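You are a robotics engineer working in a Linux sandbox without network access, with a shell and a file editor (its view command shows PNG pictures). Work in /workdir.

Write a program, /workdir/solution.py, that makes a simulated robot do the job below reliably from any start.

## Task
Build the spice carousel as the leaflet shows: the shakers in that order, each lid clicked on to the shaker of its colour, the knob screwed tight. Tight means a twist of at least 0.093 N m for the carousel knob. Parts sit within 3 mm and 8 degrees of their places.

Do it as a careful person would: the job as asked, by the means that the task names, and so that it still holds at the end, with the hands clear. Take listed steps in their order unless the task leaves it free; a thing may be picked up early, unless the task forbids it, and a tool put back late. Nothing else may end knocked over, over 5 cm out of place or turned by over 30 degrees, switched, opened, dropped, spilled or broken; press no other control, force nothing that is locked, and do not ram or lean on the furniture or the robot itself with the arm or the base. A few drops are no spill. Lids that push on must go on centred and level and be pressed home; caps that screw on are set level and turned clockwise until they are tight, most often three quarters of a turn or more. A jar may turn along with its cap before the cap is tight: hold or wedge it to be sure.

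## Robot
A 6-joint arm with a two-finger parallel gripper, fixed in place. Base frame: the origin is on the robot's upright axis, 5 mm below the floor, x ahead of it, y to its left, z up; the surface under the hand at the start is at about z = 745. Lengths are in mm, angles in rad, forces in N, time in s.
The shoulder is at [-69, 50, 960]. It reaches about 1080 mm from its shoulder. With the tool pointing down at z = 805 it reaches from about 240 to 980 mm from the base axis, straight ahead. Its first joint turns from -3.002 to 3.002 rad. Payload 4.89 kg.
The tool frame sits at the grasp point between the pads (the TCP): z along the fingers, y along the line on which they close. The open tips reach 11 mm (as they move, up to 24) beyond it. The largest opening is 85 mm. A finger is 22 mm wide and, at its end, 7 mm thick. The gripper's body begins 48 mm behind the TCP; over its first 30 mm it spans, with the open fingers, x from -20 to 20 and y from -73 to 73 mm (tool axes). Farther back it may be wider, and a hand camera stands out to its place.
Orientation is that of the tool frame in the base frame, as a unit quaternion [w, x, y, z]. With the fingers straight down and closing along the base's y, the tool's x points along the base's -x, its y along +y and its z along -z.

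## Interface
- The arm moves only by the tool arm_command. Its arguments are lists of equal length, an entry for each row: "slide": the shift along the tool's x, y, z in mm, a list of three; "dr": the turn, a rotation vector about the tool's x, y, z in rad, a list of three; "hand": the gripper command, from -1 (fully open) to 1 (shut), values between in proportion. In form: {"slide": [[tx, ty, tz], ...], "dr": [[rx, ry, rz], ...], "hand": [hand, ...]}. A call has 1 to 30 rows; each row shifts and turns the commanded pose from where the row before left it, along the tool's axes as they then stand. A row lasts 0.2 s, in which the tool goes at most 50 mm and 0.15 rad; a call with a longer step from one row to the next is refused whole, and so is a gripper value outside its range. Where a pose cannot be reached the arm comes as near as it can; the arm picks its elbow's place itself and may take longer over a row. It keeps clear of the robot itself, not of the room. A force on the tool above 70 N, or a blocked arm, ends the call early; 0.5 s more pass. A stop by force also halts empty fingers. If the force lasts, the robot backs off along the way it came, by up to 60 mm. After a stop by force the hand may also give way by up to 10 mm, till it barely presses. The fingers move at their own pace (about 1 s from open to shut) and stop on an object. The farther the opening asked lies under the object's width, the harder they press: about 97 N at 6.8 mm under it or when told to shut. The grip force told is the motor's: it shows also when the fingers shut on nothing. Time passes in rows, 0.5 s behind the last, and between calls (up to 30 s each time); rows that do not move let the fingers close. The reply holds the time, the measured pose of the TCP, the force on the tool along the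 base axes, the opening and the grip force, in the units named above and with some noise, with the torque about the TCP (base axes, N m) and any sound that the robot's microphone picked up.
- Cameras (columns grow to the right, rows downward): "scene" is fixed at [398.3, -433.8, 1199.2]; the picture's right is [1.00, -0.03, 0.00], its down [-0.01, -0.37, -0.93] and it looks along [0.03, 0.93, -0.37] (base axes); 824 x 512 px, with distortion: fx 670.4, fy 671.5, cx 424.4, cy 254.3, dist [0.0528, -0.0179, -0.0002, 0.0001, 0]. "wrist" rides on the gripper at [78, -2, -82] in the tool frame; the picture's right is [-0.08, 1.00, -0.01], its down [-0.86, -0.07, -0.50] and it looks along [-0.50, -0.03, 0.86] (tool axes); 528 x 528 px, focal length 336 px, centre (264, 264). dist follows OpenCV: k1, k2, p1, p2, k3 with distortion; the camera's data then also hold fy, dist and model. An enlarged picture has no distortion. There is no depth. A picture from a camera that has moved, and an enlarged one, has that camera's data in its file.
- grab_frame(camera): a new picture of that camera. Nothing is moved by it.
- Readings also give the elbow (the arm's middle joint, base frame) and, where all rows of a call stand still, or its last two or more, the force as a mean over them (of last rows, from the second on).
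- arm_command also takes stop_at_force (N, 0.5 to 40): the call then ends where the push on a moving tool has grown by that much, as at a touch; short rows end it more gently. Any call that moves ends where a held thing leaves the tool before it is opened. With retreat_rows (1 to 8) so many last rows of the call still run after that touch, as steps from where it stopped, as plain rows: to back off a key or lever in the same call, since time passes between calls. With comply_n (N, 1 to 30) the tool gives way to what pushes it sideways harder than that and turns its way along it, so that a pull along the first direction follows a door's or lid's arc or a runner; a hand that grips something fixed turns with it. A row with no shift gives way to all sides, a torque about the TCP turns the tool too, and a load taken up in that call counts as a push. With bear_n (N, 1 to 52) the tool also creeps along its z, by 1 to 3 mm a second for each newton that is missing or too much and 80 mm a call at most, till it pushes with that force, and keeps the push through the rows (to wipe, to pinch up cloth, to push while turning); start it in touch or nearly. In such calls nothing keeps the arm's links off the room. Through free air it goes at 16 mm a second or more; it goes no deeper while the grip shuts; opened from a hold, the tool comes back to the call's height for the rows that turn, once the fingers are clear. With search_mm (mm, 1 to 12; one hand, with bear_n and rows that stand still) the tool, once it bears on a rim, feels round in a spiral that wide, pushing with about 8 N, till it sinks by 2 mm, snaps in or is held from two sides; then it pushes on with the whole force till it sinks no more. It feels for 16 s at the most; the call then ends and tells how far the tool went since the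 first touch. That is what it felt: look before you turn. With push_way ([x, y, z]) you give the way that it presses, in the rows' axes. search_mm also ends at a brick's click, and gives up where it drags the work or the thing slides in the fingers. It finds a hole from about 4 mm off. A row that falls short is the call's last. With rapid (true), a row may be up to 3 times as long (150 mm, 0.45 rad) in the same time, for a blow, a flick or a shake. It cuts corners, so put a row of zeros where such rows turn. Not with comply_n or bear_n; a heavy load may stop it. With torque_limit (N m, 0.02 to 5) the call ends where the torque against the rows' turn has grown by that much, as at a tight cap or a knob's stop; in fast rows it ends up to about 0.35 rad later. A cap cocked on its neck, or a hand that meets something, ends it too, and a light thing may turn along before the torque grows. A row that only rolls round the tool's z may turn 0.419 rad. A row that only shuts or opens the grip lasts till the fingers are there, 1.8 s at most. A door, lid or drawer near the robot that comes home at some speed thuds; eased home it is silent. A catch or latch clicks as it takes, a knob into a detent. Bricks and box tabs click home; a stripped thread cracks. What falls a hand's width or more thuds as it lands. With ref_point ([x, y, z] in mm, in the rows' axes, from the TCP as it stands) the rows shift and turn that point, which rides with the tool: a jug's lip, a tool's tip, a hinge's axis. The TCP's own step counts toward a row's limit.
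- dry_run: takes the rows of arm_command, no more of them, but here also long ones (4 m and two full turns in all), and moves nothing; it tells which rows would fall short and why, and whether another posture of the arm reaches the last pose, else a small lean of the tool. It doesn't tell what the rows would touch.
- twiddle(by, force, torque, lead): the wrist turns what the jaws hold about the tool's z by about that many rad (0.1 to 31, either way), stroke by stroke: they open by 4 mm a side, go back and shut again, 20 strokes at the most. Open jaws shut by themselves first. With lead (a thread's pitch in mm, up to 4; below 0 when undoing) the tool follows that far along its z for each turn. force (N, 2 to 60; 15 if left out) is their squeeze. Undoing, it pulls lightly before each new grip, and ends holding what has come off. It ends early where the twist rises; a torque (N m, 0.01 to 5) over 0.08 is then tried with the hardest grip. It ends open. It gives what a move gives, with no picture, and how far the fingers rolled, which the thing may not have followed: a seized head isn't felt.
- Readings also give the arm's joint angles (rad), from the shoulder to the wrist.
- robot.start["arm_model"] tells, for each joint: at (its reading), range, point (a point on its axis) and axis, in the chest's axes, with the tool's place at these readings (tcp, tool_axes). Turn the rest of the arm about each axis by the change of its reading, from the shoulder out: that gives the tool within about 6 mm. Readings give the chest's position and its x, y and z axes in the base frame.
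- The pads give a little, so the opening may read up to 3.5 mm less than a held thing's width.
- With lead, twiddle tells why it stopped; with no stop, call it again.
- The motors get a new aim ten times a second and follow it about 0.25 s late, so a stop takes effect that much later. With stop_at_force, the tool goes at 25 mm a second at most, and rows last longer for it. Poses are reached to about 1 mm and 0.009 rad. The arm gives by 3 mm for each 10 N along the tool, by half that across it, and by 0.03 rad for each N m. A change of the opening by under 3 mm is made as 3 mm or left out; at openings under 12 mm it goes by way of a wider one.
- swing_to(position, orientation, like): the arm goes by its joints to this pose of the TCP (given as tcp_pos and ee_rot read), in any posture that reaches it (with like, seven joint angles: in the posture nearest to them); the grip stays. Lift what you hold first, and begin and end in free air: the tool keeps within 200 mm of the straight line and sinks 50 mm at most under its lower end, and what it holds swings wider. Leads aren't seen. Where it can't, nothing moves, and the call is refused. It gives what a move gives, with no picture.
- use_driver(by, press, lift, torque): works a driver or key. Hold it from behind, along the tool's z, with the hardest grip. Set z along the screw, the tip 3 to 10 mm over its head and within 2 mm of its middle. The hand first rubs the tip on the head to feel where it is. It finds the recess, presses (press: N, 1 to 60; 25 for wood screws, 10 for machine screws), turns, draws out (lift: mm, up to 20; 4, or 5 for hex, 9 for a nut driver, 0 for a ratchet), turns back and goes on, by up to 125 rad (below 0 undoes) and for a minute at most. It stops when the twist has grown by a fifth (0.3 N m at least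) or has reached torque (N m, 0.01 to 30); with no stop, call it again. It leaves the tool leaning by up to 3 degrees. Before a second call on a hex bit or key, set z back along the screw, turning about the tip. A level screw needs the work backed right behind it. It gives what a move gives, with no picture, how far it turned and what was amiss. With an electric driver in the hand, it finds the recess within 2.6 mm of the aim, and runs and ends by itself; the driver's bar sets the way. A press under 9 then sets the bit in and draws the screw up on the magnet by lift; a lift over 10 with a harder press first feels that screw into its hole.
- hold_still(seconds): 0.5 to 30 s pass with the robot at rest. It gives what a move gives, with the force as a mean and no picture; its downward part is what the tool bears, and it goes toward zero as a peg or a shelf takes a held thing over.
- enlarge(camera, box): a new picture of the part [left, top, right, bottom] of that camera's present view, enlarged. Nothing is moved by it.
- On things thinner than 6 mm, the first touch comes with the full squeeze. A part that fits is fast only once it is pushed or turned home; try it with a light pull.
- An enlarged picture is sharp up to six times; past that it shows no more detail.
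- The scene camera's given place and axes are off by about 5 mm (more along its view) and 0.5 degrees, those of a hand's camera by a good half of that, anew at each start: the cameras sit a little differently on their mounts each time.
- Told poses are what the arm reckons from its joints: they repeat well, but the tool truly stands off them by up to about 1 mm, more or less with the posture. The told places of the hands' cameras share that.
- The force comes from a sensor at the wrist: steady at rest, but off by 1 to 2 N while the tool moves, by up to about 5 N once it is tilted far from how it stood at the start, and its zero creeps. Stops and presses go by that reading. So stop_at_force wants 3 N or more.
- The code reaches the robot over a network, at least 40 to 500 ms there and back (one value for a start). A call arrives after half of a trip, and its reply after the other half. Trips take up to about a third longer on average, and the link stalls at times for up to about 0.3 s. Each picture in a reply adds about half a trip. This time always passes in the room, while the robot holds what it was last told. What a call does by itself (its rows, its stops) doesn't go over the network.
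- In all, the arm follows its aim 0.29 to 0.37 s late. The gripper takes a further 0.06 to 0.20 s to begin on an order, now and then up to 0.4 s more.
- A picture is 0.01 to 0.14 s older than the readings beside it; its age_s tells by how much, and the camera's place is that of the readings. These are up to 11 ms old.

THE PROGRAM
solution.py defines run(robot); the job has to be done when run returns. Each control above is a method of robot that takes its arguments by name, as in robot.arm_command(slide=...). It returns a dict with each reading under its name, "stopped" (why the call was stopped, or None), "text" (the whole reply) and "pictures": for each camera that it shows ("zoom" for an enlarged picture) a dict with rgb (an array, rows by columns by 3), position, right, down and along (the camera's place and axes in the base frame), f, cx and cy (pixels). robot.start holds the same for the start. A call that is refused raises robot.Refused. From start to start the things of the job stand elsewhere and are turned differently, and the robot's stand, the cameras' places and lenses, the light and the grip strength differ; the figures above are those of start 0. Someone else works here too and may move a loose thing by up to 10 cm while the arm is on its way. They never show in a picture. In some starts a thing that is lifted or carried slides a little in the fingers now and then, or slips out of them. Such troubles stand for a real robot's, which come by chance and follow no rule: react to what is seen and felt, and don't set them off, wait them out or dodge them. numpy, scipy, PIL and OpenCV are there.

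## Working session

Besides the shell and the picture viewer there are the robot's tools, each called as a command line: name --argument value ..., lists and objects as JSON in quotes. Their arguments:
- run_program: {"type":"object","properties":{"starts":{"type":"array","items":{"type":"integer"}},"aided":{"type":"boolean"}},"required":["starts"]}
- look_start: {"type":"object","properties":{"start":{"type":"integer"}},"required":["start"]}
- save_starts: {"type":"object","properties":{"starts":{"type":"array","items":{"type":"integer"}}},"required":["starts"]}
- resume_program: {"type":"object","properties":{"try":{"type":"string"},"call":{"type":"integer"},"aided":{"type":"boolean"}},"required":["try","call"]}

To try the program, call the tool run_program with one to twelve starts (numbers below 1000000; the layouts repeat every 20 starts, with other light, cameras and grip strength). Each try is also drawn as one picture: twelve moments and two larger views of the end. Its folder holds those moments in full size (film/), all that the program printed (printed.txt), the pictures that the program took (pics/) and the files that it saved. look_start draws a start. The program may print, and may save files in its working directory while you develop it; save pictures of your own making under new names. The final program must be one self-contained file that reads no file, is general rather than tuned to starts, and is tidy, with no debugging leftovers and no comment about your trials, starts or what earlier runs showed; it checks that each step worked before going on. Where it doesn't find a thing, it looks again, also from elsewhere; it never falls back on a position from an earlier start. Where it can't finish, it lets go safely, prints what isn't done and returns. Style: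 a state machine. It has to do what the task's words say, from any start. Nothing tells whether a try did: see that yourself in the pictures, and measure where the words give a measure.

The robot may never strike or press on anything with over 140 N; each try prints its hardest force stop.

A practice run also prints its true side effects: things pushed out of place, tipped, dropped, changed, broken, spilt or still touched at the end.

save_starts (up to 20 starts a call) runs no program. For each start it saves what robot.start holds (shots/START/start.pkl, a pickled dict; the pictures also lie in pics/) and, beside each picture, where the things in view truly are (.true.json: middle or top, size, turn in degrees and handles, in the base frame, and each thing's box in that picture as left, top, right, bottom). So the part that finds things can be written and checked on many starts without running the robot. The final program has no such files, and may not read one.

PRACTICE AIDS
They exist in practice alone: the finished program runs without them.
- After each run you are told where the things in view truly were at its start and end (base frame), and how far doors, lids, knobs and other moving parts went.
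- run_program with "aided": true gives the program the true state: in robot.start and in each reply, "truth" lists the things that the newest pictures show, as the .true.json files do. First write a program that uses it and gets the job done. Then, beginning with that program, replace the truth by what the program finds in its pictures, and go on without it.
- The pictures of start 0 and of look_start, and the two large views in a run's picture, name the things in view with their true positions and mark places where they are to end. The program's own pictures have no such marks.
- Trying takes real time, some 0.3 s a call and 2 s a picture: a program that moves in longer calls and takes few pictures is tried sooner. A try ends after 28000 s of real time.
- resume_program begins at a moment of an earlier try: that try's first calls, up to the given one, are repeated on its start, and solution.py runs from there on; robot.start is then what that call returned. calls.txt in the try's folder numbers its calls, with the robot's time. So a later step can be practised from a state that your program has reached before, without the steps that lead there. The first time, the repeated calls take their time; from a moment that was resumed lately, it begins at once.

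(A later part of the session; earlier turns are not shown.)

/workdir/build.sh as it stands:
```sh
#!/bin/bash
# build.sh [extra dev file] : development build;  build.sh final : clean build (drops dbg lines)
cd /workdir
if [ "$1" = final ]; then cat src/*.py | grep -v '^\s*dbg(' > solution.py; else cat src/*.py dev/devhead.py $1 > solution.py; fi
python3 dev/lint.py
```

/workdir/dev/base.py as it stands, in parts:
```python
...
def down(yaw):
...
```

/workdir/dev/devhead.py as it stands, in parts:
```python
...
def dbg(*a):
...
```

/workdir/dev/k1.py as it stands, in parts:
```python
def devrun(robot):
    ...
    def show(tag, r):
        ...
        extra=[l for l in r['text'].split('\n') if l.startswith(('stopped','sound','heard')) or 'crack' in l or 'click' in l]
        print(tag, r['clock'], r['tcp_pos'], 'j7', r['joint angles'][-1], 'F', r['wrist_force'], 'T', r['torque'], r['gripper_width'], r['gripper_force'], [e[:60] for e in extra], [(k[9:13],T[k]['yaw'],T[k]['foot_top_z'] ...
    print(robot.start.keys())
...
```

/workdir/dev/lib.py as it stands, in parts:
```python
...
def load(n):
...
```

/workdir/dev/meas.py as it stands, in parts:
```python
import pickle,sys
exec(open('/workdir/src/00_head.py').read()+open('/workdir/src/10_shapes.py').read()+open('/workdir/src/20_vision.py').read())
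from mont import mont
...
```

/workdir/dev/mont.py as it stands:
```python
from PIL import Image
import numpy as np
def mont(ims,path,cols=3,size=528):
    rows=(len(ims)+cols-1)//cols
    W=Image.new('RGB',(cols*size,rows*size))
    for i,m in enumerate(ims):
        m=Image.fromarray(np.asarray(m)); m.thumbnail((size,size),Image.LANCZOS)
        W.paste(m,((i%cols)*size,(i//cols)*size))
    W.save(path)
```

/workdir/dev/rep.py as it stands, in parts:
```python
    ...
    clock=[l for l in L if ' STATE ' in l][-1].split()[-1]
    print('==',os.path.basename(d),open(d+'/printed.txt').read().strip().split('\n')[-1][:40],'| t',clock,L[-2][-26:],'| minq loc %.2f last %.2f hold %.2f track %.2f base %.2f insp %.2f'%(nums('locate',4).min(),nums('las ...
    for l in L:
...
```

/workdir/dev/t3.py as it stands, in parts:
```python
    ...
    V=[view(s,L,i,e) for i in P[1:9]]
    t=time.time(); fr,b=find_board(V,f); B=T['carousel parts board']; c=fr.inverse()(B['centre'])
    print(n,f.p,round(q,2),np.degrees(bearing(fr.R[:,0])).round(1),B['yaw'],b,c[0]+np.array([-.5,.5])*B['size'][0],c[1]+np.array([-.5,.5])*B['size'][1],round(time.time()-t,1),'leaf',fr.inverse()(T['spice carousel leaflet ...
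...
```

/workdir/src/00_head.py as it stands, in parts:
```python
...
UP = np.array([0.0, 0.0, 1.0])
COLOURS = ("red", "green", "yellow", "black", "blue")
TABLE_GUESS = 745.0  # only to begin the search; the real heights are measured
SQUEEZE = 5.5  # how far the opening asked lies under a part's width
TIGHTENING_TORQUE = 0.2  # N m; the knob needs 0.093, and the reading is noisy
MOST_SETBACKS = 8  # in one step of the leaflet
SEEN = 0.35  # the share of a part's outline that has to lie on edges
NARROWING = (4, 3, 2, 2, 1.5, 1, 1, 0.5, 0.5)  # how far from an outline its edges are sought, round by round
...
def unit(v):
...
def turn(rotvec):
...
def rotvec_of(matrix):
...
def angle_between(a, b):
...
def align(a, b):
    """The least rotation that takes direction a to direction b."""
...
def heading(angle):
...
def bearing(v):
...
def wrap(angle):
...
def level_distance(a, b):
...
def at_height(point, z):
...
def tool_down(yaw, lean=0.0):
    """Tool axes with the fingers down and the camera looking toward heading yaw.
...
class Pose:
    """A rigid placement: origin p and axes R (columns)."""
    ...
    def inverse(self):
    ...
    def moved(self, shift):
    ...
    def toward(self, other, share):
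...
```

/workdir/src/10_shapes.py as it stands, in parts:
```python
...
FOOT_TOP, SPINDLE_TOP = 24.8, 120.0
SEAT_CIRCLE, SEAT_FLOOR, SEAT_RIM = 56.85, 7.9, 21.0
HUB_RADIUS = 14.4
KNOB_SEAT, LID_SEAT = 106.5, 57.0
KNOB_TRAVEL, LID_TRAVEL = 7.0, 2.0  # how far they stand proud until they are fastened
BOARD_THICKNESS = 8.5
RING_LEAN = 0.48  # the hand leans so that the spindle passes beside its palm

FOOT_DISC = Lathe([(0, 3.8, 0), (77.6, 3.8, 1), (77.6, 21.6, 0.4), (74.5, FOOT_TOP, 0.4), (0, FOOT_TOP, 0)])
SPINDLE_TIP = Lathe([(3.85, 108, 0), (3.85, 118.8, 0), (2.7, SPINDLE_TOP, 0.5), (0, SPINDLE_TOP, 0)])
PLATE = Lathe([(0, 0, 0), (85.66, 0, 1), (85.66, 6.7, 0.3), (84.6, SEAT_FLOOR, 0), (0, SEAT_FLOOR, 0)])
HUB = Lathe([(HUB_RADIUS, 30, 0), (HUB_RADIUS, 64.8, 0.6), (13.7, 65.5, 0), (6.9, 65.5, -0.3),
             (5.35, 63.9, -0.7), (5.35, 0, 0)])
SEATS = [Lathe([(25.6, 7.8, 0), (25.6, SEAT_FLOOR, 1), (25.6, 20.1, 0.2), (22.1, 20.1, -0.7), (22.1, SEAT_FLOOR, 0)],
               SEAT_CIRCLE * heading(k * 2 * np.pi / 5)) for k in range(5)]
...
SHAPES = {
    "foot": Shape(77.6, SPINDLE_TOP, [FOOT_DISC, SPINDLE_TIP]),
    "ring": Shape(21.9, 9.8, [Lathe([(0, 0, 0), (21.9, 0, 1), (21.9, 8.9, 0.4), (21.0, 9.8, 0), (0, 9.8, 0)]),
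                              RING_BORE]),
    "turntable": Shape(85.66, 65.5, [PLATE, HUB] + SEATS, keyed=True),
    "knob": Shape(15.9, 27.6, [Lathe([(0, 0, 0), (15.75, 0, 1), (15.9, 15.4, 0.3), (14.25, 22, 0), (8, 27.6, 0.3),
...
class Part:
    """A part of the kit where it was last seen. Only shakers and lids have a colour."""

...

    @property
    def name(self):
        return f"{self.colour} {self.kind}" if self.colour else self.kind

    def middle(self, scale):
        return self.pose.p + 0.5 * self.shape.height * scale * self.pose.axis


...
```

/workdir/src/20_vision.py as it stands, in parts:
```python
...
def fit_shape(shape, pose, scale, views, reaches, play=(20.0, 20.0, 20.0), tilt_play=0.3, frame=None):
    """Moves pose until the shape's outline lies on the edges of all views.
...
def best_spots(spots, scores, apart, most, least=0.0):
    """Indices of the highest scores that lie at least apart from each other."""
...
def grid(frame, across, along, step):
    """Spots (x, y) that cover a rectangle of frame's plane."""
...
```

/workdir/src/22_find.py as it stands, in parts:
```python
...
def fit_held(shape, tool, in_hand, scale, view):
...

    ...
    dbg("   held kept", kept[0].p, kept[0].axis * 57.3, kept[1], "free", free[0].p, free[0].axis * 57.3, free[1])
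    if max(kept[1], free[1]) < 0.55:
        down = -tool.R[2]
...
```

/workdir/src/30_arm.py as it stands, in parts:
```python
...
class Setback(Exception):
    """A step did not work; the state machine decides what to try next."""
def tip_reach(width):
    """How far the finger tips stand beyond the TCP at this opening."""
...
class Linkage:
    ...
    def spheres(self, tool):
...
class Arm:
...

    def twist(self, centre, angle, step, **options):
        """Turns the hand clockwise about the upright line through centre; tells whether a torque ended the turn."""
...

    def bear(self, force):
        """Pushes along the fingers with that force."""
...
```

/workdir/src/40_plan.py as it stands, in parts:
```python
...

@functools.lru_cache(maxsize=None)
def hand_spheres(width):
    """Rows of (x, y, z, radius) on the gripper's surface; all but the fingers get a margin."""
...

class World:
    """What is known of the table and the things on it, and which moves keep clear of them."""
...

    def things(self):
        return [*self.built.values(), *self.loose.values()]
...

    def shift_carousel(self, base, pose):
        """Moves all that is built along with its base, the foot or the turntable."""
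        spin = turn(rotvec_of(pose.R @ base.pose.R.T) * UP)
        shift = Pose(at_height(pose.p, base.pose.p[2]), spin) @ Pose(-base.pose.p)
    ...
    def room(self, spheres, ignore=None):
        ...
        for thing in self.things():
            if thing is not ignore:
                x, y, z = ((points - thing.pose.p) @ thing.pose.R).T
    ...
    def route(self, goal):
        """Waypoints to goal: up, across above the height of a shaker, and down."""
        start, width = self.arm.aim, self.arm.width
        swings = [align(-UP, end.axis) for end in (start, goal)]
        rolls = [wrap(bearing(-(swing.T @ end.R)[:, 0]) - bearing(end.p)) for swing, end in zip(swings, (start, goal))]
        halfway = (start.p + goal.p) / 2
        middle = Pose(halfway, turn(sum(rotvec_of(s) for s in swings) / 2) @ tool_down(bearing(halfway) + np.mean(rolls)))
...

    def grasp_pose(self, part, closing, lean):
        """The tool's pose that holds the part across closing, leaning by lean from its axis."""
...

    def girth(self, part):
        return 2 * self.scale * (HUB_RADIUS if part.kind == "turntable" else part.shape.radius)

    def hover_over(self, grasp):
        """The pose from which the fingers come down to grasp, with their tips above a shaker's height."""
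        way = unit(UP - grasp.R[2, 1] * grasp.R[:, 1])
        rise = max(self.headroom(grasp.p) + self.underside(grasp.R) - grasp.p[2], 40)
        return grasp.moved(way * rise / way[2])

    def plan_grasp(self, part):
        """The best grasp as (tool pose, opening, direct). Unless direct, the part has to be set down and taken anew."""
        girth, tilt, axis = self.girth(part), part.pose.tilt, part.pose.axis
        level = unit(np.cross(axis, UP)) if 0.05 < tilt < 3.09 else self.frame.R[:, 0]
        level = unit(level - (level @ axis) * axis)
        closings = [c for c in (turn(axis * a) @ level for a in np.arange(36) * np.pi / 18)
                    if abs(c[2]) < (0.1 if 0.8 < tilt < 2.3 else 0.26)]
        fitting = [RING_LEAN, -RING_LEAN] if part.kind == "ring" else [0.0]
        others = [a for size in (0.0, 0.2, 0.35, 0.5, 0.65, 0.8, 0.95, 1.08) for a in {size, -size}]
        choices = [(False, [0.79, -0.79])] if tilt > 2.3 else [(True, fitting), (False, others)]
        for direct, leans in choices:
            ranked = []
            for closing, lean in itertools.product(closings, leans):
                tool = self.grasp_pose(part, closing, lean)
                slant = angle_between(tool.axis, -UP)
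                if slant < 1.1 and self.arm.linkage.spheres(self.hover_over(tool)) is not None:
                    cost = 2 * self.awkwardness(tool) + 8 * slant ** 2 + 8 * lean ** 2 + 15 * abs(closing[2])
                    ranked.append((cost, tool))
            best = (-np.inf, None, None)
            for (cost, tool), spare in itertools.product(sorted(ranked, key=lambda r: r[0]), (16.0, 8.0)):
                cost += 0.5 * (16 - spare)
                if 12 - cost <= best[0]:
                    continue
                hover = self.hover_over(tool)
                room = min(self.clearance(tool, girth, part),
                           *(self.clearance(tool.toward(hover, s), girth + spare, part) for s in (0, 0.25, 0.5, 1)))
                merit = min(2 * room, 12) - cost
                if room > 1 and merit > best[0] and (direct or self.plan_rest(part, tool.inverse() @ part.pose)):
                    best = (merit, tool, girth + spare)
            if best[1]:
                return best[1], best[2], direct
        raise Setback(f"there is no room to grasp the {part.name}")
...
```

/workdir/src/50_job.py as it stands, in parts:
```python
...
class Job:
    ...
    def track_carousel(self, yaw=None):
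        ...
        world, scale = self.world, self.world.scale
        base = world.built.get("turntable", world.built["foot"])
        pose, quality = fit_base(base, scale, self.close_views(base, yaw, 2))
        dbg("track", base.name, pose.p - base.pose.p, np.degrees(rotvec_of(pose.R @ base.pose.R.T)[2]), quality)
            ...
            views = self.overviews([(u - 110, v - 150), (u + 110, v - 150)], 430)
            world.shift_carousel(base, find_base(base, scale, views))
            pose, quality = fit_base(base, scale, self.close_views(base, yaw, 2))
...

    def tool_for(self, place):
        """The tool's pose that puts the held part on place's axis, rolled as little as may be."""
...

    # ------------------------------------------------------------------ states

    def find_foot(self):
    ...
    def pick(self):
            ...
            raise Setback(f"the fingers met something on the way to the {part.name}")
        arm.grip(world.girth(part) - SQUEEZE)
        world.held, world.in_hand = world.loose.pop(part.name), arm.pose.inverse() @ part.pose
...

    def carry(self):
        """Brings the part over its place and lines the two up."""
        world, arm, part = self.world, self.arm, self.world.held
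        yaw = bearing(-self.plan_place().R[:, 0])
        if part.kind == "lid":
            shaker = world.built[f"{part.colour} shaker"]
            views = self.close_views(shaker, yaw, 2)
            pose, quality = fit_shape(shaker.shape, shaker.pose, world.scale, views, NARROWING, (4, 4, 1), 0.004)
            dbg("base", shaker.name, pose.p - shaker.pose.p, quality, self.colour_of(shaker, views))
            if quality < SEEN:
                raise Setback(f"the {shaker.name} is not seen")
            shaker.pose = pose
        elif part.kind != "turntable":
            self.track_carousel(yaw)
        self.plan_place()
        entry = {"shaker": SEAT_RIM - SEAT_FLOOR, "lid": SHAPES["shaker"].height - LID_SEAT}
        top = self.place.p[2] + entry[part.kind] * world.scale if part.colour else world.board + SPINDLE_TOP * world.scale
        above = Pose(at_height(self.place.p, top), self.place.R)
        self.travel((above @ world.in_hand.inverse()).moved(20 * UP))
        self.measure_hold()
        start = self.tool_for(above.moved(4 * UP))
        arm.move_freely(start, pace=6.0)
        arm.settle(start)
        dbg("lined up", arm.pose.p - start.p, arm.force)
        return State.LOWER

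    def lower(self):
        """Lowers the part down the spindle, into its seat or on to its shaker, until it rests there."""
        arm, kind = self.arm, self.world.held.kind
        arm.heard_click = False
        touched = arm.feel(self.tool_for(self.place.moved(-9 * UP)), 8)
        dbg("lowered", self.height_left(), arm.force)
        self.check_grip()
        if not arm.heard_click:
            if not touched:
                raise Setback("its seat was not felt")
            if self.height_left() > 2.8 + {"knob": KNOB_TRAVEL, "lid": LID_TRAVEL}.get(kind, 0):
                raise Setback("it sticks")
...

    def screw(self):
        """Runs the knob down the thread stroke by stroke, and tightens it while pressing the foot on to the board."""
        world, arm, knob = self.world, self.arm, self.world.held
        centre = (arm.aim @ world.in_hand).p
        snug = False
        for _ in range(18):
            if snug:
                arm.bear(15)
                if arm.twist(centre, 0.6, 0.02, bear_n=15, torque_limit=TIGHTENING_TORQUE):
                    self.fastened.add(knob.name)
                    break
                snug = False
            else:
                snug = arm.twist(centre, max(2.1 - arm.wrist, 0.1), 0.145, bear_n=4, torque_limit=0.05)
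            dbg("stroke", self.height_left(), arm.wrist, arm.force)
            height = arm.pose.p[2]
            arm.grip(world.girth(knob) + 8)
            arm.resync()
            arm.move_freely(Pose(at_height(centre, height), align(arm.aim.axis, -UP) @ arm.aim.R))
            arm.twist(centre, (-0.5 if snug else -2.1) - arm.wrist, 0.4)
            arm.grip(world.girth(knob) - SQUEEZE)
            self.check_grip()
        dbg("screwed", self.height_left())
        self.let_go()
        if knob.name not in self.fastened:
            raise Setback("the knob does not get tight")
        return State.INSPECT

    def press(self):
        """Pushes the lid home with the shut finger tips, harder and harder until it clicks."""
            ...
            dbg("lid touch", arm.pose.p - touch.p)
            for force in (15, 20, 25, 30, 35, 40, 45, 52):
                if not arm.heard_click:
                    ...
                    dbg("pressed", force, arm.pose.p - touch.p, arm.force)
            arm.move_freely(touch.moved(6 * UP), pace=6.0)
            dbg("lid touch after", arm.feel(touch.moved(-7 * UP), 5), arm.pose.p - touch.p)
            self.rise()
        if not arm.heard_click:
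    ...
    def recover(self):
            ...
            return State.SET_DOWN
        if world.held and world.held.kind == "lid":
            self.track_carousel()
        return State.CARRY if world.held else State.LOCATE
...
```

```bash
cd /workdir && cat > dev/ed.py <<'EOF'
import os; os.chdir('/workdir')
def sub(f,a,b,n=1):
    s=open(f).read(); assert s.count(a)>=1,(f,a); open(f,'w').write(s.replace(a,b) if n==0 else s.replace(a,b,n))
def span(f,a,b,new):
    s=open(f).read(); i=s.index(a); j=s.index(b,i) if b else len(s); open(f,'w').write(s[:i]+new+s[j:])
H,S,V,F,A,P,J=['src/'+n+'.py' for n in ('00_head','10_shapes','20_vision','22_find','30_arm','40_plan','50_job')]
EOF
python3 - <<'EOF'
exec(open('/workdir/dev/ed.py').read())
span(P,"    def grasp_pose(",None,'''    def girth(self, part):
        return 2 * self.scale * (HUB_RADIUS if part.kind == "turntable" else part.shape.radius)

    def grasp_pose(self, part, closing, lean):
        """The tool's pose that holds the part across closing, leaning by lean from its axis."""
        low = {"turntable": 38.0, "shaker": 27.0, "ring": 1.4}.get(part.kind, 2.0) * self.scale
        height = low + 10 * abs(np.cos(lean)) + 11 * abs(np.sin(lean))
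        if abs(lean) > STEEPEST_LEAN:
            whole = part.shape.height * self.scale
            height = whole - height if part.pose.tilt > 2.3 else whole / 2
        axis = part.pose.axis
        R = np.column_stack([np.cross(closing, -axis), closing, -axis]) @ turn([0, lean, 0])
        return Pose(part.pose.p + height * axis - (tip_reach(self.girth(part)) - 10) * R[:, 2], R)

    def hover_over(self, grasp):
        """The pose from which the fingers come down to grasp."""
        way = unit(UP - grasp.R[2, 1] * grasp.R[:, 1])
        rise = max(self.headroom(grasp.p) + self.underside(grasp.R) - grasp.p[2], 40)
        return grasp.moved(way * rise / way[2])

    def plan_grasp(self, part):
        """The best grasp as (tool pose, opening, direct). Unless direct, the part has to be set down and taken anew."""
        fitting = [RING_LEAN if part.kind == "ring" else 0.0]
        for leans in (fitting, STANDING_LEANS, LAYING_LEANS):
            grasp = self.best_grasp(part, leans, needs_rest=leans is not fitting)
            if grasp:
                return *grasp, leans is fitting
        raise Setback(f"there is no room to grasp the {part.name}")

    def best_grasp(self, part, leans, needs_rest=False):
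        """The roomiest grasp with one of these leans, as (tool pose, opening); None if there is none."""
        girth, axis = self.girth(part), part.pose.axis
        level = np.cross(axis, UP) if 0.05 < part.pose.tilt < 3.09 else self.frame.R[:, 0]
        level = unit(level - (level @ axis) * axis)
        ranked = []
        for angle, size, sign in itertools.product(np.arange(36) * np.pi / 18, leans, (1, -1)):
            closing = turn(axis * angle) @ level
            if abs(closing[2]) > 0.36 or (size == 0 and sign < 0):
                continue
            tool = self.grasp_pose(part, closing, sign * size)
            slant = angle_between(tool.axis, -UP)
            if slant < 1.1 and self.arm.linkage.spheres(self.hover_over(tool)) is not None:
                cost = 2 * self.awkwardness(tool) + 8 * slant ** 2 + 8 * resting_lean(size) ** 2 + 15 * abs(closing[2])
                ranked.append((cost, sign * size, tool))
        best, best_merit, can_rest = None, -np.inf, {}
        for (cost, lean, tool), spare in itertools.product(sorted(ranked, key=lambda r: r[0]), (16.0, 8.0)):
            cost += 0.5 * (16 - spare)
            if 12 - cost <= best_merit or self.clearance(tool, girth + spare, part) <= 1:
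                continue
            hover = self.hover_over(tool)
            room = min(self.clearance(tool, girth, part),
                       *(self.clearance(tool.toward(hover, s), girth + spare, part) for s in (0, 0.25, 0.5, 1)))
            merit = min(2 * room, 12) - cost
            if room > 1 and merit > best_merit:
                if lean not in can_rest:
                    can_rest[lean] = not needs_rest or self.plan_rest(part, tool.inverse() @ part.pose)
                if can_rest[lean]:
                    best, best_merit = (tool, girth + spare), merit
        return best

    def awkwardness(self, tool):
        """How far the hand is rolled from having its camera on the robot's side."""
        return abs(wrap(bearing(-(align(-UP, tool.axis).T @ tool.R)[:, 0]) - bearing(tool.p)))

    def plan_placing(self, part, in_hand, places):
        """Of these poses of the part, the one that leaves the hand the most room to put it there and let go."""
        girth, best, best_merit = self.girth(part), None, -np.inf
        ranked = [(2 * self.awkwardness(place @ in_hand.inverse()), place) for place in places]
        for cost, place in sorted(ranked, key=lambda r: r[0]):
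            if 10 - cost <= best_merit:
                break
            tool = place @ in_hand.inverse()
            room = min(self.clearance(tool.moved(rise * UP), girth + 10, part) for rise in (0, 30, 115))
            if room > 0 and min(room, 10) - cost > best_merit:
                best, best_merit = place, min(room, 10) - cost
        return best

    def free_spots(self, part):
        """A few places on the board, clear of everything else and in easy reach, where the part can be set down."""
        radius = max(part.shape.radius, part.shape.height / 2) * self.scale
        spots = grid(self.frame, self.bounds[:2], self.bounds[2:], 15.0)
        spots = spots[self.on_board(np.pad(spots, ((0, 0), (0, 1))), min(radius + 15, 60))]
        room = np.min([np.linalg.norm(spots - thing.middle(self.scale)[:2], axis=1) - thing.shape.radius - radius
                       for thing in self.things() if thing.name != part.name], axis=0)
        merit = (np.minimum(room, 70) - 0.4 * np.maximum(np.abs(np.linalg.norm(spots, axis=1) - 640) - 80, 0)
                 - 0.06 * np.linalg.norm(spots - part.pose.p[:2], axis=1))
        merit[room < 12] = -np.inf
        return [at_height(spots[i], self.board) for i in best_spots(spots, merit, 70, 6, -200)]

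    def plan_rest(self, part, in_hand):
        """Where to set the held part down: upright if the hold allows, else so on its side that it can be stood up."""
        lean = np.arctan2(in_hand.axis[0], -in_hand.axis[2])
        attitudes = [tool_down(yaw, resting_lean(lean)) @ in_hand.R for yaw in np.arange(16) * np.pi / 8]
        for spot in self.free_spots(part):
            if abs(lean) <= STEEPEST_LEAN:
                place = self.plan_placing(part, in_hand, [Pose(spot, align(R[:, 2], UP) @ R) for R in attitudes])
                if place:
                    return place
                continue
            for R in sorted(attitudes, key=lambda R: R[:, 2] @ unit(at_height(spot, 0)) + 0.4 * self.awkwardness(Pose(spot, R @ in_hand.R.T))):
                place = Pose(spot + self.scale * (part.shape.radius * UP - part.shape.height / 2 * R[:, 2]), R)
                if (self.plan_placing(part, in_hand, [place])
                        and self.best_grasp(Part(part.kind, place, colour=part.colour), [0.75])):
                    return place
        return None


''')
sub(P,"if thing is not ignore:","if not ignore or thing.name != ignore.name:")
sub(P,'''class World:''','''def resting_lean(lean):
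    """How the hand leans while it sets down a part that it holds with this lean from the part's axis."""
    return lean if abs(lean) <= STEEPEST_LEAN else lean - np.sign(lean) * np.pi / 2


class World:''')
sub(P,'''@functools.lru_cache(maxsize=None)
def hand_spheres''','''RING_LEAN = 0.48  # the hand leans so that the spindle passes beside its palm
STEEPEST_LEAN = 1.2  # a part that is held with more can't be set down upright
STANDING_LEANS = (0.0, 0.2, 0.35, 0.5, 0.65, 0.8, 0.95, 1.08)
LAYING_LEANS = (1.35, 1.57, 1.8, 2.05, 2.35)


@functools.lru_cache(maxsize=None)
def hand_spheres''')
sub(S,"RING_LEAN = 0.48  # the hand leans so that the spindle passes beside its palm\n","")
sub(A,'''    def bear(self''','''    def pinch(self, girth):
        """Shuts the fingers on a thing of that width, and harder still if the grip turns out weak."""
        self.grip(girth - 5.5)
        if self.reply["gripper_force"] < 35:
            self.grip(girth - 9.5)

    def bear(self''')
sub(H,"SQUEEZE = 5.5  # how far the opening asked lies under a part's width\n","")
sub(H,"TIGHTENING_TORQUE = 0.2  # N m; the knob needs 0.093, and the reading is noisy\n",
      "TIGHTENINGS = ((8, 0.2), (14, 0.15), (4, 0.12))  # push and twist (N m), in turn while pads or foot slip\n")
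sub(J,"arm.grip(world.girth(part) - SQUEEZE)","arm.pinch(world.girth(part))")
span(J,"    def screw(self):","    def press(self):",'''    def screw(self):
        """Runs the knob down the thread stroke by stroke, and tightens it while pushing the foot on to the board."""
        world, arm, knob = self.world, self.arm, self.world.held
        tightenings = list(TIGHTENINGS)
        grasp = at_height((arm.aim @ world.in_hand).p, (arm.pose @ world.in_hand).p[2] + tip_reach(world.girth(knob)) + 4)
        for _ in range(16):
            before = arm.wrist
            snug = arm.twist(grasp, max(2.1 - before, 1.0), 0.145, bear_n=4, torque_limit=0.05)
            dbg("stroke", arm.pose.p - grasp, arm.wrist - before, arm.force)
            if arm.wrist - before > 0.9:
                tightenings = list(TIGHTENINGS)
                grasp[2] -= THREAD_PITCH * (arm.wrist - before) / (2 * np.pi)
            if snug and tightenings:
                push, torque = tightenings.pop(0)
                self.regrip(grasp, -0.5)
                arm.bear(push)
                if arm.twist(grasp, 0.5, 0.02, bear_n=push, torque_limit=torque):
                    self.fastened.add(knob.name)
                    self.let_go()
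                    return State.INSPECT
            if not tightenings:
                break
            self.regrip(grasp, -2.1)
        raise Setback("the knob does not get tight")

''')
sub(J,'''    def tool_for(self''','''    def regrip(self, point, wrist):
        """Opens the fingers, turns the last joint to wrist, and takes the knob anew with the TCP at point."""
        arm, girth = self.arm, self.world.girth(self.world.held)
        arm.grip(girth + 10)
        arm.twist(arm.aim.p, wrist - arm.wrist, 0.14 if arm.aim.tilt < 3.1 else 0.4)
        arm.resync()
        arm.move_freely(Pose(point, align(arm.aim.axis, -UP) @ arm.aim.R), pace=3.0)
        arm.pinch(girth)
        self.check_grip()

    def tool_for(self''')
sub(J,"        arm.twist(arm.aim.p, wrist - arm.wrist, 0.14 if arm.aim.tilt < 3.1 else 0.4)\n","        arm.roll(wrist - arm.wrist)\n")
sub(A,'''    def twist(self''','''    def roll(self, angle):
        """Turns the hand briskly about its own axis."""
        self.rows([self.aim @ Pose([0, 0, 0], turn(UP * a)) for a in np.linspace(0, angle, int(abs(angle) / 0.4) + 2)[1:]])

    def twist(self''')
sub(S,"BOARD_THICKNESS = 8.5","THREAD_PITCH = 1.25\nBOARD_THICKNESS = 8.5")
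span(J,"    def carry(self):","    def screw(self):",'''    def carry(self):
        """Brings the part over its place and lines the two up."""
        world, arm, part = self.world, self.arm, self.world.held
        self.travel(self.plan_place().moved((world.board + 148 - self.place.p[2]) * UP))
        if part.kind != "turntable":
            self.sight_place()
            self.travel(self.tool_for(self.entry().moved(20 * UP)))
        self.measure_hold()
        start = self.tool_for(self.entry().moved(4 * UP))
        arm.move_freely(start, pace=6.0)
        arm.settle(start)
        dbg("lined up", arm.pose.p - start.p, arm.force)
        return State.LOWER

    def lower(self):
        """Lowers the part down the spindle, into its seat or on to its shaker, until it rests there."""
        arm, kind = self.arm, self.world.held.kind
        allowed = 2.8 + {"knob": KNOB_TRAVEL, "lid": LID_TRAVEL}.get(kind, 0)
        arm.heard_click = False
        touched = arm.feel(self.tool_for(self.place.moved(-9 * UP)), 8)
        dbg("lowered", self.height_left(), arm.force)
        self.check_grip()
        if not touched and not arm.heard_click:
            raise Setback("its seat was not felt")
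        if self.height_left() > allowed:
            self.measure_hold()  # it may have slid in the fingers
        if self.height_left() > allowed and not arm.heard_click:
            raise Setback("it sticks")
        if kind == "knob":
            return State.SCREW
        self.let_go()
        return State.PRESS if kind == "lid" else State.INSPECT

''')
sub(J,'''    # ------------------------------------------------------------------ states
''','''    def sight_place(self):
        """From above the held part's place, looks past it at the carousel and corrects that place."""
        world, part = self.world, self.world.held
        base = world.base
        view = self.look(base.middle(world.scale), 100, base)
        pose, quality = fit_shape(base.shape, base.pose, world.scale, [view], NARROWING, (2, 2, 0.05), 1e-3)
        dbg("sight", base.name, pose.p - base.pose.p, np.degrees(rotvec_of(pose.R @ base.pose.R.T)[2]), quality)
        if quality >= 0.25:
            world.shift_carousel(pose)
        elif part.kind != "lid":
            raise Setback("the carousel is not where it was")
        if part.kind == "lid":
            shaker = world.built[f"{part.colour} shaker"]
            view = self.look(shaker.middle(world.scale), 50, shaker)
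            pose, quality = fit_shape(shaker.shape, shaker.pose, world.scale, [view], NARROWING, (2, 2, 0.05), 1e-3)
            dbg("base", shaker.name, pose.p - shaker.pose.p, quality, self.colour_of(shaker, [view]))
            if quality < 0.3:
                raise Setback(f"the {shaker.name} is not where it was")
            shaker.pose = pose
        self.place = Pose(self.home_of(part), self.place.R)

    def entry(self):
        """The pose of the held part as it meets the spindle, the rim of its seat or the shaker's mouth."""
        depth = {"ring": SPINDLE_TOP - FOOT_TOP, "turntable": SPINDLE_TOP - FOOT_TOP - SHAPES["ring"].height,
                 "knob": SPINDLE_TOP - KNOB_SEAT, "shaker": SEAT_RIM - SEAT_FLOOR, "lid": SHAPES["shaker"].height - LID_SEAT}
        return self.place.moved(depth[self.world.held.kind] * self.world.scale * UP)

    # ------------------------------------------------------------------ states
''')
sub(J,'''        base = world.built.get("turntable", world.built["foot"])
''','''        base = world.base
''')
sub(J,"world.shift_carousel(base, ","world.shift_carousel(",0)
sub(P,'''    def shift_carousel(self, base, pose):
        """Moves all that is built along with its base, the foot or the turntable."""
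''','''    def shift_carousel(self, pose):
        """Moves all that is built along with the base, which is now at pose."""
        base = self.base
''')
sub(P,'''    def things(self):''','''    @property
    def base(self):
        """The big part by which the carousel is followed."""
        return self.built.get("turntable", self.built["foot"])

    def things(self):''')
sub(P,'''        start, width = self.arm.aim, self.arm.width
''','''        start, width = self.arm.aim, self.arm.width
        if level_distance(start.p, goal.p) < 12 and np.linalg.norm(rotvec_of(start.R.T @ goal.R)) < 0.3:
            return [Pose(at_height(goal.p, max(start.p[2], goal.p[2])), goal.R), goal]
''')
sub(J,'''        if world.held and world.held.kind == "lid":
''','''        if world.held and world.held.kind != "turntable":
''')
sub(F,"    if max(kept[1], free[1]) < 0.55:","    if kept[1] < max(0.55, free[1] - 0.06):")
sub(J,'''            arm.move_freely(touch.moved(6 * UP), pace=6.0)
            dbg("lid touch after", arm.feel(touch.moved(-7 * UP), 5), arm.pose.p - touch.p)
''','''            if not arm.heard_click:
                arm.move(arm.aim.moved(-3 * UP), pace=1.0)
            arm.move_freely(touch.moved(6 * UP), pace=6.0)
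''')
sub(J,"(15, 20, 25, 30, 35, 40, 45, 52)","(20, 32, 42, 52)")
EOF
./build.sh; ls shots/1; python3 -c "
import json,glob
f=glob.glob('/workdir/shots/13/pics/*.true.json'); print(f); d=json.load(open(f[0])); print(str(d)[:600])"
```

```text
pics
start.pkl
['/workdir/shots/13/pics/000_wrist.true.json', '/workdir/shots/13/pics/000_scene.true.json']
{'time_s': 0.0, 'things': [{'name': 'bearing ring', 'centre': [236.0, 532.0, 756.0], 'size': [43.0, 43.0, 10.0], 'yaw': -166.0, 'tilt': 13, 'foot_top_z': [744.0, 768.0]}, {'name': 'spice turntable', 'centre': [323.0, 719.0, 787.0], 'size': [170.0, 170.0, 65.0], 'yaw': 24.0, 'tilt': 0, 'foot_top_z': [755.0, 820.0]}, {'name': 'red paprika shaker', 'centre': [574.0, 214.0, 767.0], 'size': [42.0, 42.0, 66.0], 'yaw': -32.0, 'tilt': 90, 'foot_top_z': [737.0, 796.0], 'box': [358, 205, 433, 269]}, {'name': 'green marjoram shaker', 'centre': [784.0, 471.0, 788.0], 'size': [42.0, 42.0, 66.0], 'yaw': 54.
```

```bash
cd /workdir && cat > dev/plan_test.py <<'EOF'
exec(open('/workdir/dev/lib.py').read())
rng=np.random.default_rng(0)
class R: pass
def mk(n):
    r=R(); r.start=pickle.load(open(f'/workdir/shots/{n}/start.pkl','rb')); arm=Arm(r); T={}
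    for m in sorted(int(d) for d in os.listdir('/workdir/shots') if int(d)%20==n)[:1]:
        for f in glob.glob(f'/workdir/shots/{m}/pics/*.true.json'):
            for t in json.load(open(f))['things']: T[t['name']]=t
    if 'carousel foot' not in T or 'carousel parts board' not in T: return None
    f=T['carousel foot']; b=T['carousel parts board']; sc=f['size'][0]/155.2
    w=World(arm,Pose(f['centre'][:2]+[f['foot_top_z'][0]]),sc); w.frame=Pose(w.frame.p,turn(UP*np.radians(b['yaw'])))
    u,v,_=w.frame.inverse()(b['centre']); w.bounds=np.array([u-b['size'][0]/2,u+b['size'][0]/2,v-b['size'][1]/2,v+b['size'][1]/2]); w.sheet=w.frame@Pose([0,156,-4],turn([np.pi/3,0,0]))
    for k,t in T.items():
        kind=k.split()[-1]
        if kind not in SHAPES or kind=='foot': continue
        col=k.split()[0] if kind in('lid','shaker') else None
        u,v,_=w.frame.inverse()(t['centre']); d=[u-w.bounds[0],w.bounds[1]-u,v-w.bounds[2],w.bounds[3]-v]; out=w.frame.R@[(-1,0,0),(1,0,0),(0,-1,0),(0,1,0)][int(np.argmin(d))]
        if t['tilt']>45: out=heading(rng.uniform(0,7))
        ax=np.cos(np.radians(t['tilt']))*UP+np.sin(np.radians(t['tilt']))*out
        p=Part(kind,Pose(np.array(t['centre'])-ax*SHAPES[kind].height*sc/2,align(UP,ax)),colour=col); w.loose[p.name]=p
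    return w
ORDER=['ring','turntable','knob']+[f'{c} {k}' for k in('shaker','lid') for c in COLOURS]
def solve(w,p):
    o=''
    for i in range(4):
        try: g,op,direct=w.plan_grasp(p)
        except Setback: return o+'X'
        if direct: return o+'.'
        ih=g.inverse()@p.pose; o+='(%.1f)'%abs(np.arctan2(ih.axis[0],-ih.axis[2]))
        p.pose=w.plan_rest(p,ih)
    return o+'LOOP'
if sys.argv[1]=='layouts':
  for n in range(20):
    w=mk(n)
    if not w: print(n,'-'); continue
    t=time.time(); o=[]
    for name in ORDER:
        if name in w.loose: o.append(solve(w,w.loose[name])); del w.loose[name]
        else: o.append('?')
    print(n,*o,'%.1fs'%(time.time()-t))
if sys.argv[1]=='drops':
  res=collections.defaultdict(collections.Counter); tmax=0
  for trial in range(int(sys.argv[2])):
    w=mk(trial%20)
    if not w: continue
    i=rng.integers(13); name=ORDER[i]
    if name not in w.loose or name=='turntable': continue
    for k,nm in enumerate(ORDER[:i]):
        p=w.loose.pop(nm,None)
        if p:
            p.pose=Pose(w.centre+w.scale*({'ring':24.8,'turntable':34.6,'knob':106.5,'shaker':42.5,'lid':99.5}[p.kind]*UP+(56.85*heading(bearing(-w.centre)+COLOURS.index(p.colour)*1.2566) if p.colour else 0))); w.built[nm]=p
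    p=w.loose[name]; tilt=rng.choice({'shaker':[0,90,90,90,180],'lid':[0,180],'ring':[0],'knob':[0,90]}[p.kind]); ax=np.cos(np.radians(tilt))*UP+np.sin(np.radians(tilt))*heading(rng.uniform(0,7))
    while True:
        c=w.frame([rng.uniform(-380,380),rng.uniform(-280,160),0]); c[2]+=-8.5*(not w.on_board(c[None])[0])+w.scale*(p.shape.radius if tilt==90 else p.shape.height/2)
        p.pose=Pose(c-ax*p.shape.height*w.scale/2,align(UP,ax)); pts=p.pose(skin_points(p.kind)*w.scale)
        if w.room(np.pad(pts,((0,0),(0,1))),p)>0 and (pts[:,2]+.1>w.board-8.5*~w.on_board(pts)).all(): break
    uv=w.frame.inverse()(c); t=time.time(); o=solve(w,p); tmax=max(tmax,time.time()-t); res[p.kind,int(tilt)][o[-1]+str(o.count('('))]+=1
    if o[-1]!='.': print(trial%20,name,tilt,uv.round(),'r',round(np.hypot(*c[:2])),o,'%.1fs'%(time.time()-t))
  for k,v in res.items(): print(k,dict(v))
  print(tmax)
EOF
python3 dev/plan_test.py layouts & python3 dev/plan_test.py drops 400 > v/drops.txt; wait; cat v/drops.txt
```

```text
0 -
1 . . . . (1.1). . . (0.8). . (0.4). . . . 0.3s
2 . . . . . . . (0.2). (0.2). . . . . 0.4s
3 -
4 . . . . . . . . . . . . . 0.2s
5 -
6 -
7 . . . . . . . . . . . . . 0.2s
8 . . . . . . . . . . . . . 0.2s
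9 . . . . (0.8). . . . . . . . . 0.2s
10 . . . . . . . . . . . . (0.2). 0.3s
11 . . . . . . . . . . (0.2). . . 0.3s
12 . . . . . (0.8). (1.6)(0.8). . . . . . . 0.4s
13 -
14 -
15 -
16 . . . . . . (0.8). (0.8). . . . . . 0.3s
17 -
18 . . . . . . . . . . . . . 0.2s
19 . . . . . . . . . . . (0.2). . 0.3s
11 red lid 180 [-11. 111.   7.] r 756 X 0.2s
11 knob 90 [129.  34.  15.] r 700 X 0.1s
1 green lid 0 [-21. 122.   7.] r 883 X 0.7s
16 yellow shaker 180 [-12. 115.  33.] r 840 X 0.2s
10 yellow lid 180 [-35.  95.   7.] r 932 X 0.1s
2 blue lid 0 [-80.  68.   7.] r 907 X 0.6s
8 red shaker 90 [-69. -87.  21.] r 623 X 0.2s
16 red lid 180 [ 13. 111.   7.] r 837 X 0.1s
18 green shaker 90 [-74. -63.  20.] r 631 X 0.2s
2 red shaker 90 [246.  20.  20.] r 888 X 0.1s
19 black shaker 90 [  -4. -123.   21.] r 521 X 0.2s
('shaker', 0) {'.0': 11}
('shaker', 90) {'.1': 36, '.2': 19, 'X0': 4}
('shaker', 180) {'.2': 16, 'X0': 1}
('lid', 0) {'.0': 46, 'X0': 2, '.1': 5}
('lid', 180) {'X0': 3, '.2': 39}
('knob', 0) {'.0': 8, '.1': 1}
('ring', 0) {'.0': 14, '.1': 1}
('knob', 90) {'.1': 6, 'X0': 1, '.2': 3}
0.6727762222290039
```

run_program --starts '[1,12,13,2]' --aided true

```text
start 1: the program ran to its end; ended at 1167 s after 562 calls; force stops 0; side effects: none; picture: runs/013_start1/film.png
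truly, at the start (base frame, mm): bearing ring middle [149.0, 606.0, 747.0], turned 65.0 degrees; spice turntable middle [242.0, 818.0, 777.0], turned 9.0 degrees; red paprika shaker middle [610.0, 400.0, 777.0], turned 137.0 degrees; green marjoram shaker middle [340.0, 399.0, 757.0], turned -31.0 degrees; yellow caraway shaker middle [523.0, 529.0, 777.0], turned -90.0 degrees; black pepper shaker middle [579.0, 601.0, 777.0], turned -48.0 degrees; blue garlic shaker middle [753.0, 431.0, 757.0], turned 56.0 degrees; red shaker lid middle [342.0, 486.0, 753.0], turned 73.0 degrees; green shaker lid middle [721.0, 576.0, 752.0], turned -6.0 degrees; yellow shaker lid middle [396.0, 502.0, 753.0], turned 123.0 degrees; black shaker lid middle [477.0, 420.0, 753.0], turned -102.0 degrees; blue shaker lid middle [559.0, 362.0, 753.0], turned 39.0 degrees; carousel knob middle [242.0, 551.0, 759.0], turned 152.0 degrees; carousel foot middle [412.0, 639.0, 803.0], turned -38.0 degrees; carousel parts board middle [400.0, 624.0, 741.0], turned -38.0 degrees
truly, at the end (base frame, mm): spice turntable middle [412.0, 640.0, 810.0], turned -39.0 degrees; red paprika shaker middle [377.0, 597.0, 818.0], turned 161.0 degrees; green marjoram shaker middle [440.0, 595.0, 818.0], turned -64.0 degrees; yellow caraway shaker middle [463.0, 653.0, 818.0], turned -89.0 degrees; black pepper shaker middle [414.0, 693.0, 818.0], turned 12.0 degrees; blue garlic shaker middle [362.0, 658.0, 818.0], turned 62.0 degrees; red shaker lid middle [377.0, 597.0, 848.0], turned 83.0 degrees; green shaker lid middle [440.0, 595.0, 848.0], turned 12.0 degrees; yellow shaker lid middle [463.0, 653.0, 848.0], turned 94.0 degrees; black shaker lid middle [414.0, 693.0, 848.0], turned -62.0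 degrees; blue shaker lid middle [362.0, 658.0, 848.0], turned -3.0 degrees; carousel knob middle [412.0, 640.0, 860.0], turned 26.0 degrees; carousel foot middle [412.0, 640.0, 803.0], turned -41.0 degrees; carousel parts board middle [400.0, 624.0, 741.0], turned -38.0 degrees; spice carousel leaflet middle [567.0, 836.0, 870.0], turned -38.0 degrees
CARRY (blue shaker): the blue shaker can't be put in place as it is held
CARRY (blue shaker): the blue shaker can't be put in place as it is held
The carousel is built.

start 12: the program ran to its end; ended at 1162 s after 637 calls; force stops 0; side effects: none; picture: runs/013_start12/film.png
truly, at the start (base frame, mm): bearing ring middle [553.0, -117.0, 744.0], turned 13.0 degrees; spice turntable middle [658.0, 305.0, 771.0], turned 96.0 degrees; red paprika shaker middle [546.0, -211.0, 771.0], turned 152.0 degrees; green marjoram shaker middle [678.0, -96.0, 771.0], turned -108.0 degrees; yellow caraway shaker middle [417.0, -172.0, 751.0], turned 98.0 degrees; black pepper shaker middle [848.0, -287.0, 750.0], turned -95.0 degrees; blue garlic shaker middle [670.0, -340.0, 762.0], turned -82.0 degrees; red shaker lid middle [488.0, 162.0, 746.0], turned 23.0 degrees; green shaker lid middle [464.0, -209.0, 743.0], turned 139.0 degrees; yellow shaker lid middle [492.0, 321.0, 746.0], turned -133.0 degrees; black shaker lid middle [738.0, -342.0, 737.0], turned 27.0 degrees; blue shaker lid middle [608.0, -325.0, 744.0], turned -98.0 degrees; carousel knob middle [472.0, 36.0, 752.0], turned -114.0 degrees; carousel foot middle [646.0, 15.0, 797.0], turned -88.0 degrees; carousel parts board middle [626.0, 14.0, 735.0], turned -88.0 degrees; spice carousel leaflet middle [896.0, 23.0, 863.0],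 turned -88.0 degrees
truly, at the end (base frame, mm): spice turntable middle [646.0, 14.0, 804.0], turned 57.0 degrees; red paprika shaker middle [591.0, 10.0, 812.0], turned 176.0 degrees; green marjoram shaker middle [631.0, -39.0, 812.0], turned -133.0 degrees; yellow caraway shaker middle [692.0, -15.0, 812.0], turned -8.0 degrees; black pepper shaker middle [688.0, 49.0, 812.0], turned 151.0 degrees; blue garlic shaker middle [626.0, 65.0, 812.0], turned -128.0 degrees; red shaker lid middle [591.0, 10.0, 843.0], turned 2.0 degrees; green shaker lid middle [631.0, -39.0, 843.0], turned 156.0 degrees; yellow shaker lid middle [692.0, -15.0, 843.0], turned -164.0 degrees; black shaker lid middle [688.0, 49.0, 843.0], turned 125.0 degrees; blue shaker lid middle [626.0, 65.0, 843.0], turned -22.0 degrees; carousel knob middle [646.0, 15.0, 855.0], turned -102.0 degrees; carousel foot middle [646.0, 15.0, 797.0], turned -88.0 degrees; carousel parts board middle [626.0, 14.0, 735.0], turned -88.0 degrees; spice carousel leaflet middle [896.0, 23.0, 863.0], turned -88.0 degrees
LOWER (yellow shaker): it sticks
LOWER (yellow shaker): it sticks
CARRY (blue shaker): the blue shaker can't be put in place as it is held
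CARRY (blue shaker): the blue shaker can't be put in place as it is held
The carousel is built.

start 13: the program ran to its end; ended at 620 s after 295 calls; force stops 0; side effects: none; picture: runs/013_start13/film.png
truly, at the start (base frame, mm): bearing ring middle [236.0, 532.0, 756.0], turned -166.0 degrees; spice turntable middle [323.0, 719.0, 787.0], turned 24.0 degrees; red paprika shaker middle [574.0, 214.0, 767.0], turned -32.0 degrees; green marjoram shaker middle [784.0, 471.0, 788.0], turned 54.0 degrees; yellow caraway shaker middle [507.0, 346.0, 788.0], turned -113.0 degrees; black pepper shaker middle [766.0, 403.0, 788.0], turned 62.0 degrees; blue garlic shaker middle [914.0, 457.0, 767.0], turned -101.0 degrees; red shaker lid middle [697.0, 412.0, 762.0], turned 101.0 degrees; green shaker lid middle [531.0, 417.0, 762.0], turned -173.0 degrees; yellow shaker lid middle [417.0, 411.0, 762.0], turned 47.0 degrees; black shaker lid middle [576.0, 381.0, 762.0], turned 32.0 degrees; blue shaker lid middle [580.0, 482.0, 762.0], turned 36.0 degrees; carousel knob middle [369.0, 473.0, 768.0], turned 57.0 degrees
truly, at the end (base frame, mm): spice turntable middle [500.0, 569.0, 822.0], turned 34.0 degrees; red paprika shaker middle [534.0, 254.0, 779.0], turned -174.0 degrees; green marjoram shaker middle [784.0, 471.0, 788.0], turned 54.0 degrees; yellow caraway shaker middle [507.0, 346.0, 788.0], turned -113.0 degrees; black pepper shaker middle [766.0, 403.0, 788.0], turned 62.0 degrees; blue garlic shaker middle [914.0, 457.0, 767.0], turned -101.0 degrees; red shaker lid middle [697.0, 412.0, 762.0], turned 101.0 degrees; green shaker lid middle [531.0, 417.0, 762.0], turned -173.0 degrees; yellow shaker lid middle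 [418.0, 411.0, 762.0], turned 47.0 degrees; black shaker lid middle [577.0, 381.0, 762.0], turned 32.0 degrees; blue shaker lid middle [580.0, 482.0, 762.0], turned 36.0 degrees; carousel knob middle [500.0, 569.0, 874.0], turned -151.0 degrees; carousel foot middle [500.0, 569.0, 814.0], turned -38.0 degrees; carousel parts board middle [488.0, 554.0, 750.0], turned -38.0 degrees; spice carousel leaflet middle [654.0, 765.0, 879.0], turned -38.0 degrees
LOCATE (ring): the ring is not where it was seen
SET_DOWN (red shaker): the arm did not get there: stopped in row 10: the held thing left the tool; the commanded pose is now the measured one
PICK (red shaker): the red shaker has moved
PICK (red shaker): the red shaker has moved
PICK (red shaker): the red shaker has moved
PICK (red shaker): the red shaker has moved
PICK (red shaker): the red shaker has moved
PICK (red shaker): the red shaker has moved
PICK (red shaker): the red shaker has moved
Not done: red shaker, green shaker, yellow shaker, black shaker, blue shaker, red lid, green lid, yellow lid, black lid, blue lid

start 2: the program ran to its end; ended at 821 s after 494 calls; force stops 0; side effects: none; picture: runs/013_start2/film.png
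truly, at the start (base frame, mm): bearing ring middle [356.0, 538.0, 758.0], turned 150.0 degrees; spice turntable middle [360.0, 803.0, 789.0], turned 112.0 degrees; red paprika shaker middle [674.0, 652.0, 789.0], turned 20.0 degrees; green marjoram shaker middle [665.0, 525.0, 789.0], turned -26.0 degrees; yellow caraway shaker middle [686.0, 333.0, 789.0], turned -23.0 degrees; black pepper shaker middle [733.0, 422.0, 789.0], turned -126.0 degrees; blue garlic shaker middle [841.0, 533.0, 789.0], turned 116.0 degrees; red shaker lid middle [783.0, 588.0, 765.0], turned -75.0 degrees; green shaker lid middle [442.0, 476.0, 762.0], turned -129.0 degrees; yellow shaker lid middle [203.0, 672.0, 762.0], turned 5.0 degrees; black shaker lid middle [557.0, 412.0, 765.0], turned -43.0 degrees; blue shaker lid middle [606.0, 457.0, 765.0], turned 85.0 degrees; carousel knob middle [497.0, 495.0, 771.0], turned 122.0 degrees; carousel foot middle [520.0, 654.0, 815.0], turned -39.0 degrees; carousel parts board middle [507.0, 639.0, 753.0], turned -39.0 degrees
truly, at the end (base frame, mm): spice turntable middle [520.0, 654.0, 822.0], turned 103.0 degrees; red paprika shaker middle [484.0, 613.0, 830.0], turned 28.0 degrees; green marjoram shaker middle [547.0, 607.0, 830.0], turned -102.0 degrees; yellow caraway shaker middle [572.0, 666.0, 830.0], turned -1.0 degrees; black pepper shaker middle [523.0, 707.0, 830.0], turned -55.0 degrees; blue garlic shaker middle [471.0, 674.0, 830.0], turned 61.0 degrees; red shaker lid middle [484.0, 613.0, 860.0], turned -61.0 degrees; green shaker lid middle [547.0, 607.0, 860.0], turned -122.0 degrees; yellow shaker lid middle [572.0, 666.0, 860.0], turned -17.0 degrees; black shaker lid middle [523.0, 707.0, 860.0], turned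 -6.0 degrees; blue shaker lid middle [471.0, 674.0, 860.0], turned 77.0 degrees; carousel knob middle [520.0, 654.0, 872.0], turned -170.0 degrees; carousel foot middle [520.0, 654.0, 815.0], turned -39.0 degrees; carousel parts board middle [507.0, 639.0, 753.0], turned -39.0 degrees; spice carousel leaflet middle [677.0, 848.0, 882.0], turned -39.0 degrees
PICK (blue shaker): the arm did not get there: stopped in row 6: the held thing left the tool; the commanded pose is now the measured one
The carousel is built.
```

```bash
cd /workdir && sed -i "s/track %.2f base/track %.2f sight %.2f base/; s/nums('track',-1).min(),/nums('track',-1).min(),nums('sight',-1).min(),/" dev/rep.py; python3 dev/rep.py 13
```

```text
== 013_start1 The carousel is built. | t 1163.3 562] real 1461.22 cpu 70.1 | minq loc 0.66 last 0.64 hold 0.71 track 0.60 sight 0.41 base 0.72 insp 0.64 | snaps 42 42 42 52 42 | strokes 12 setdowns 4
    [327] SETBACK CARRY blue shaker the blue shaker can't be put in place as it is held
    [332] SETBACK CARRY blue shaker the blue shaker can't be put in place as it is held
== 013_start2 The carousel is built. | t 818.0 94] real 1170.42 cpu 46.08 | minq loc 0.68 last 0.70 hold 0.68 track 0.70 sight 0.57 base 0.65 insp 0.68 | snaps low low low low low | strokes 10 setdowns 2
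    [298] SETBACK PICK blue shaker the arm did not get there: stopped in row 6: the held thing left the tool; the commanded pose is now the measured one
== 013_start12 The carousel is built. | t 1159.1 37] real 1388.99 cpu 68.09 | minq loc 0.63 last 0.66 hold 0.56 track 0.63 sight 0.55 base 0.70 insp 0.66 | snaps low 32 32 32 20 | strokes 12 setdowns 6
    [312] SETBACK LOWER yellow shaker it sticks
    [324] SETBACK LOWER yellow shaker it sticks
    [436] SETBACK CARRY blue shaker the blue shaker can't be put in place as it is held
    [441] SETBACK CARRY blue shaker the blue shaker can't be put in place as it is held
== 013_start13 Not done: red shaker, green shaker, yell | t 615.2 295] real 891.89 cpu 140.5 | minq loc 0.15 last 0.00 hold 0.64 track 0.54 sight 0.60 base nan insp 0.60 | snaps | strokes 11 setdowns 1
    [41] SETBACK LOCATE ring the ring is not where it was seen
    [214] SETBACK SET_DOWN red shaker the arm did not get there: stopped in row 10: the held thing left the tool; the commanded pose is now the measured one
    [239] SETBACK PICK red shaker the red shaker has moved
    [248] SETBACK PICK red shaker the red shaker has moved
    [257] SETBACK PICK red shaker the red shaker has moved
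    [266] SETBACK PICK red shaker the red shaker has moved
    [275] SETBACK PICK red shaker the red shaker has moved
    [284] SETBACK PICK red shaker the red shaker has moved
    [293] SETBACK PICK red shaker the red shaker has moved
```

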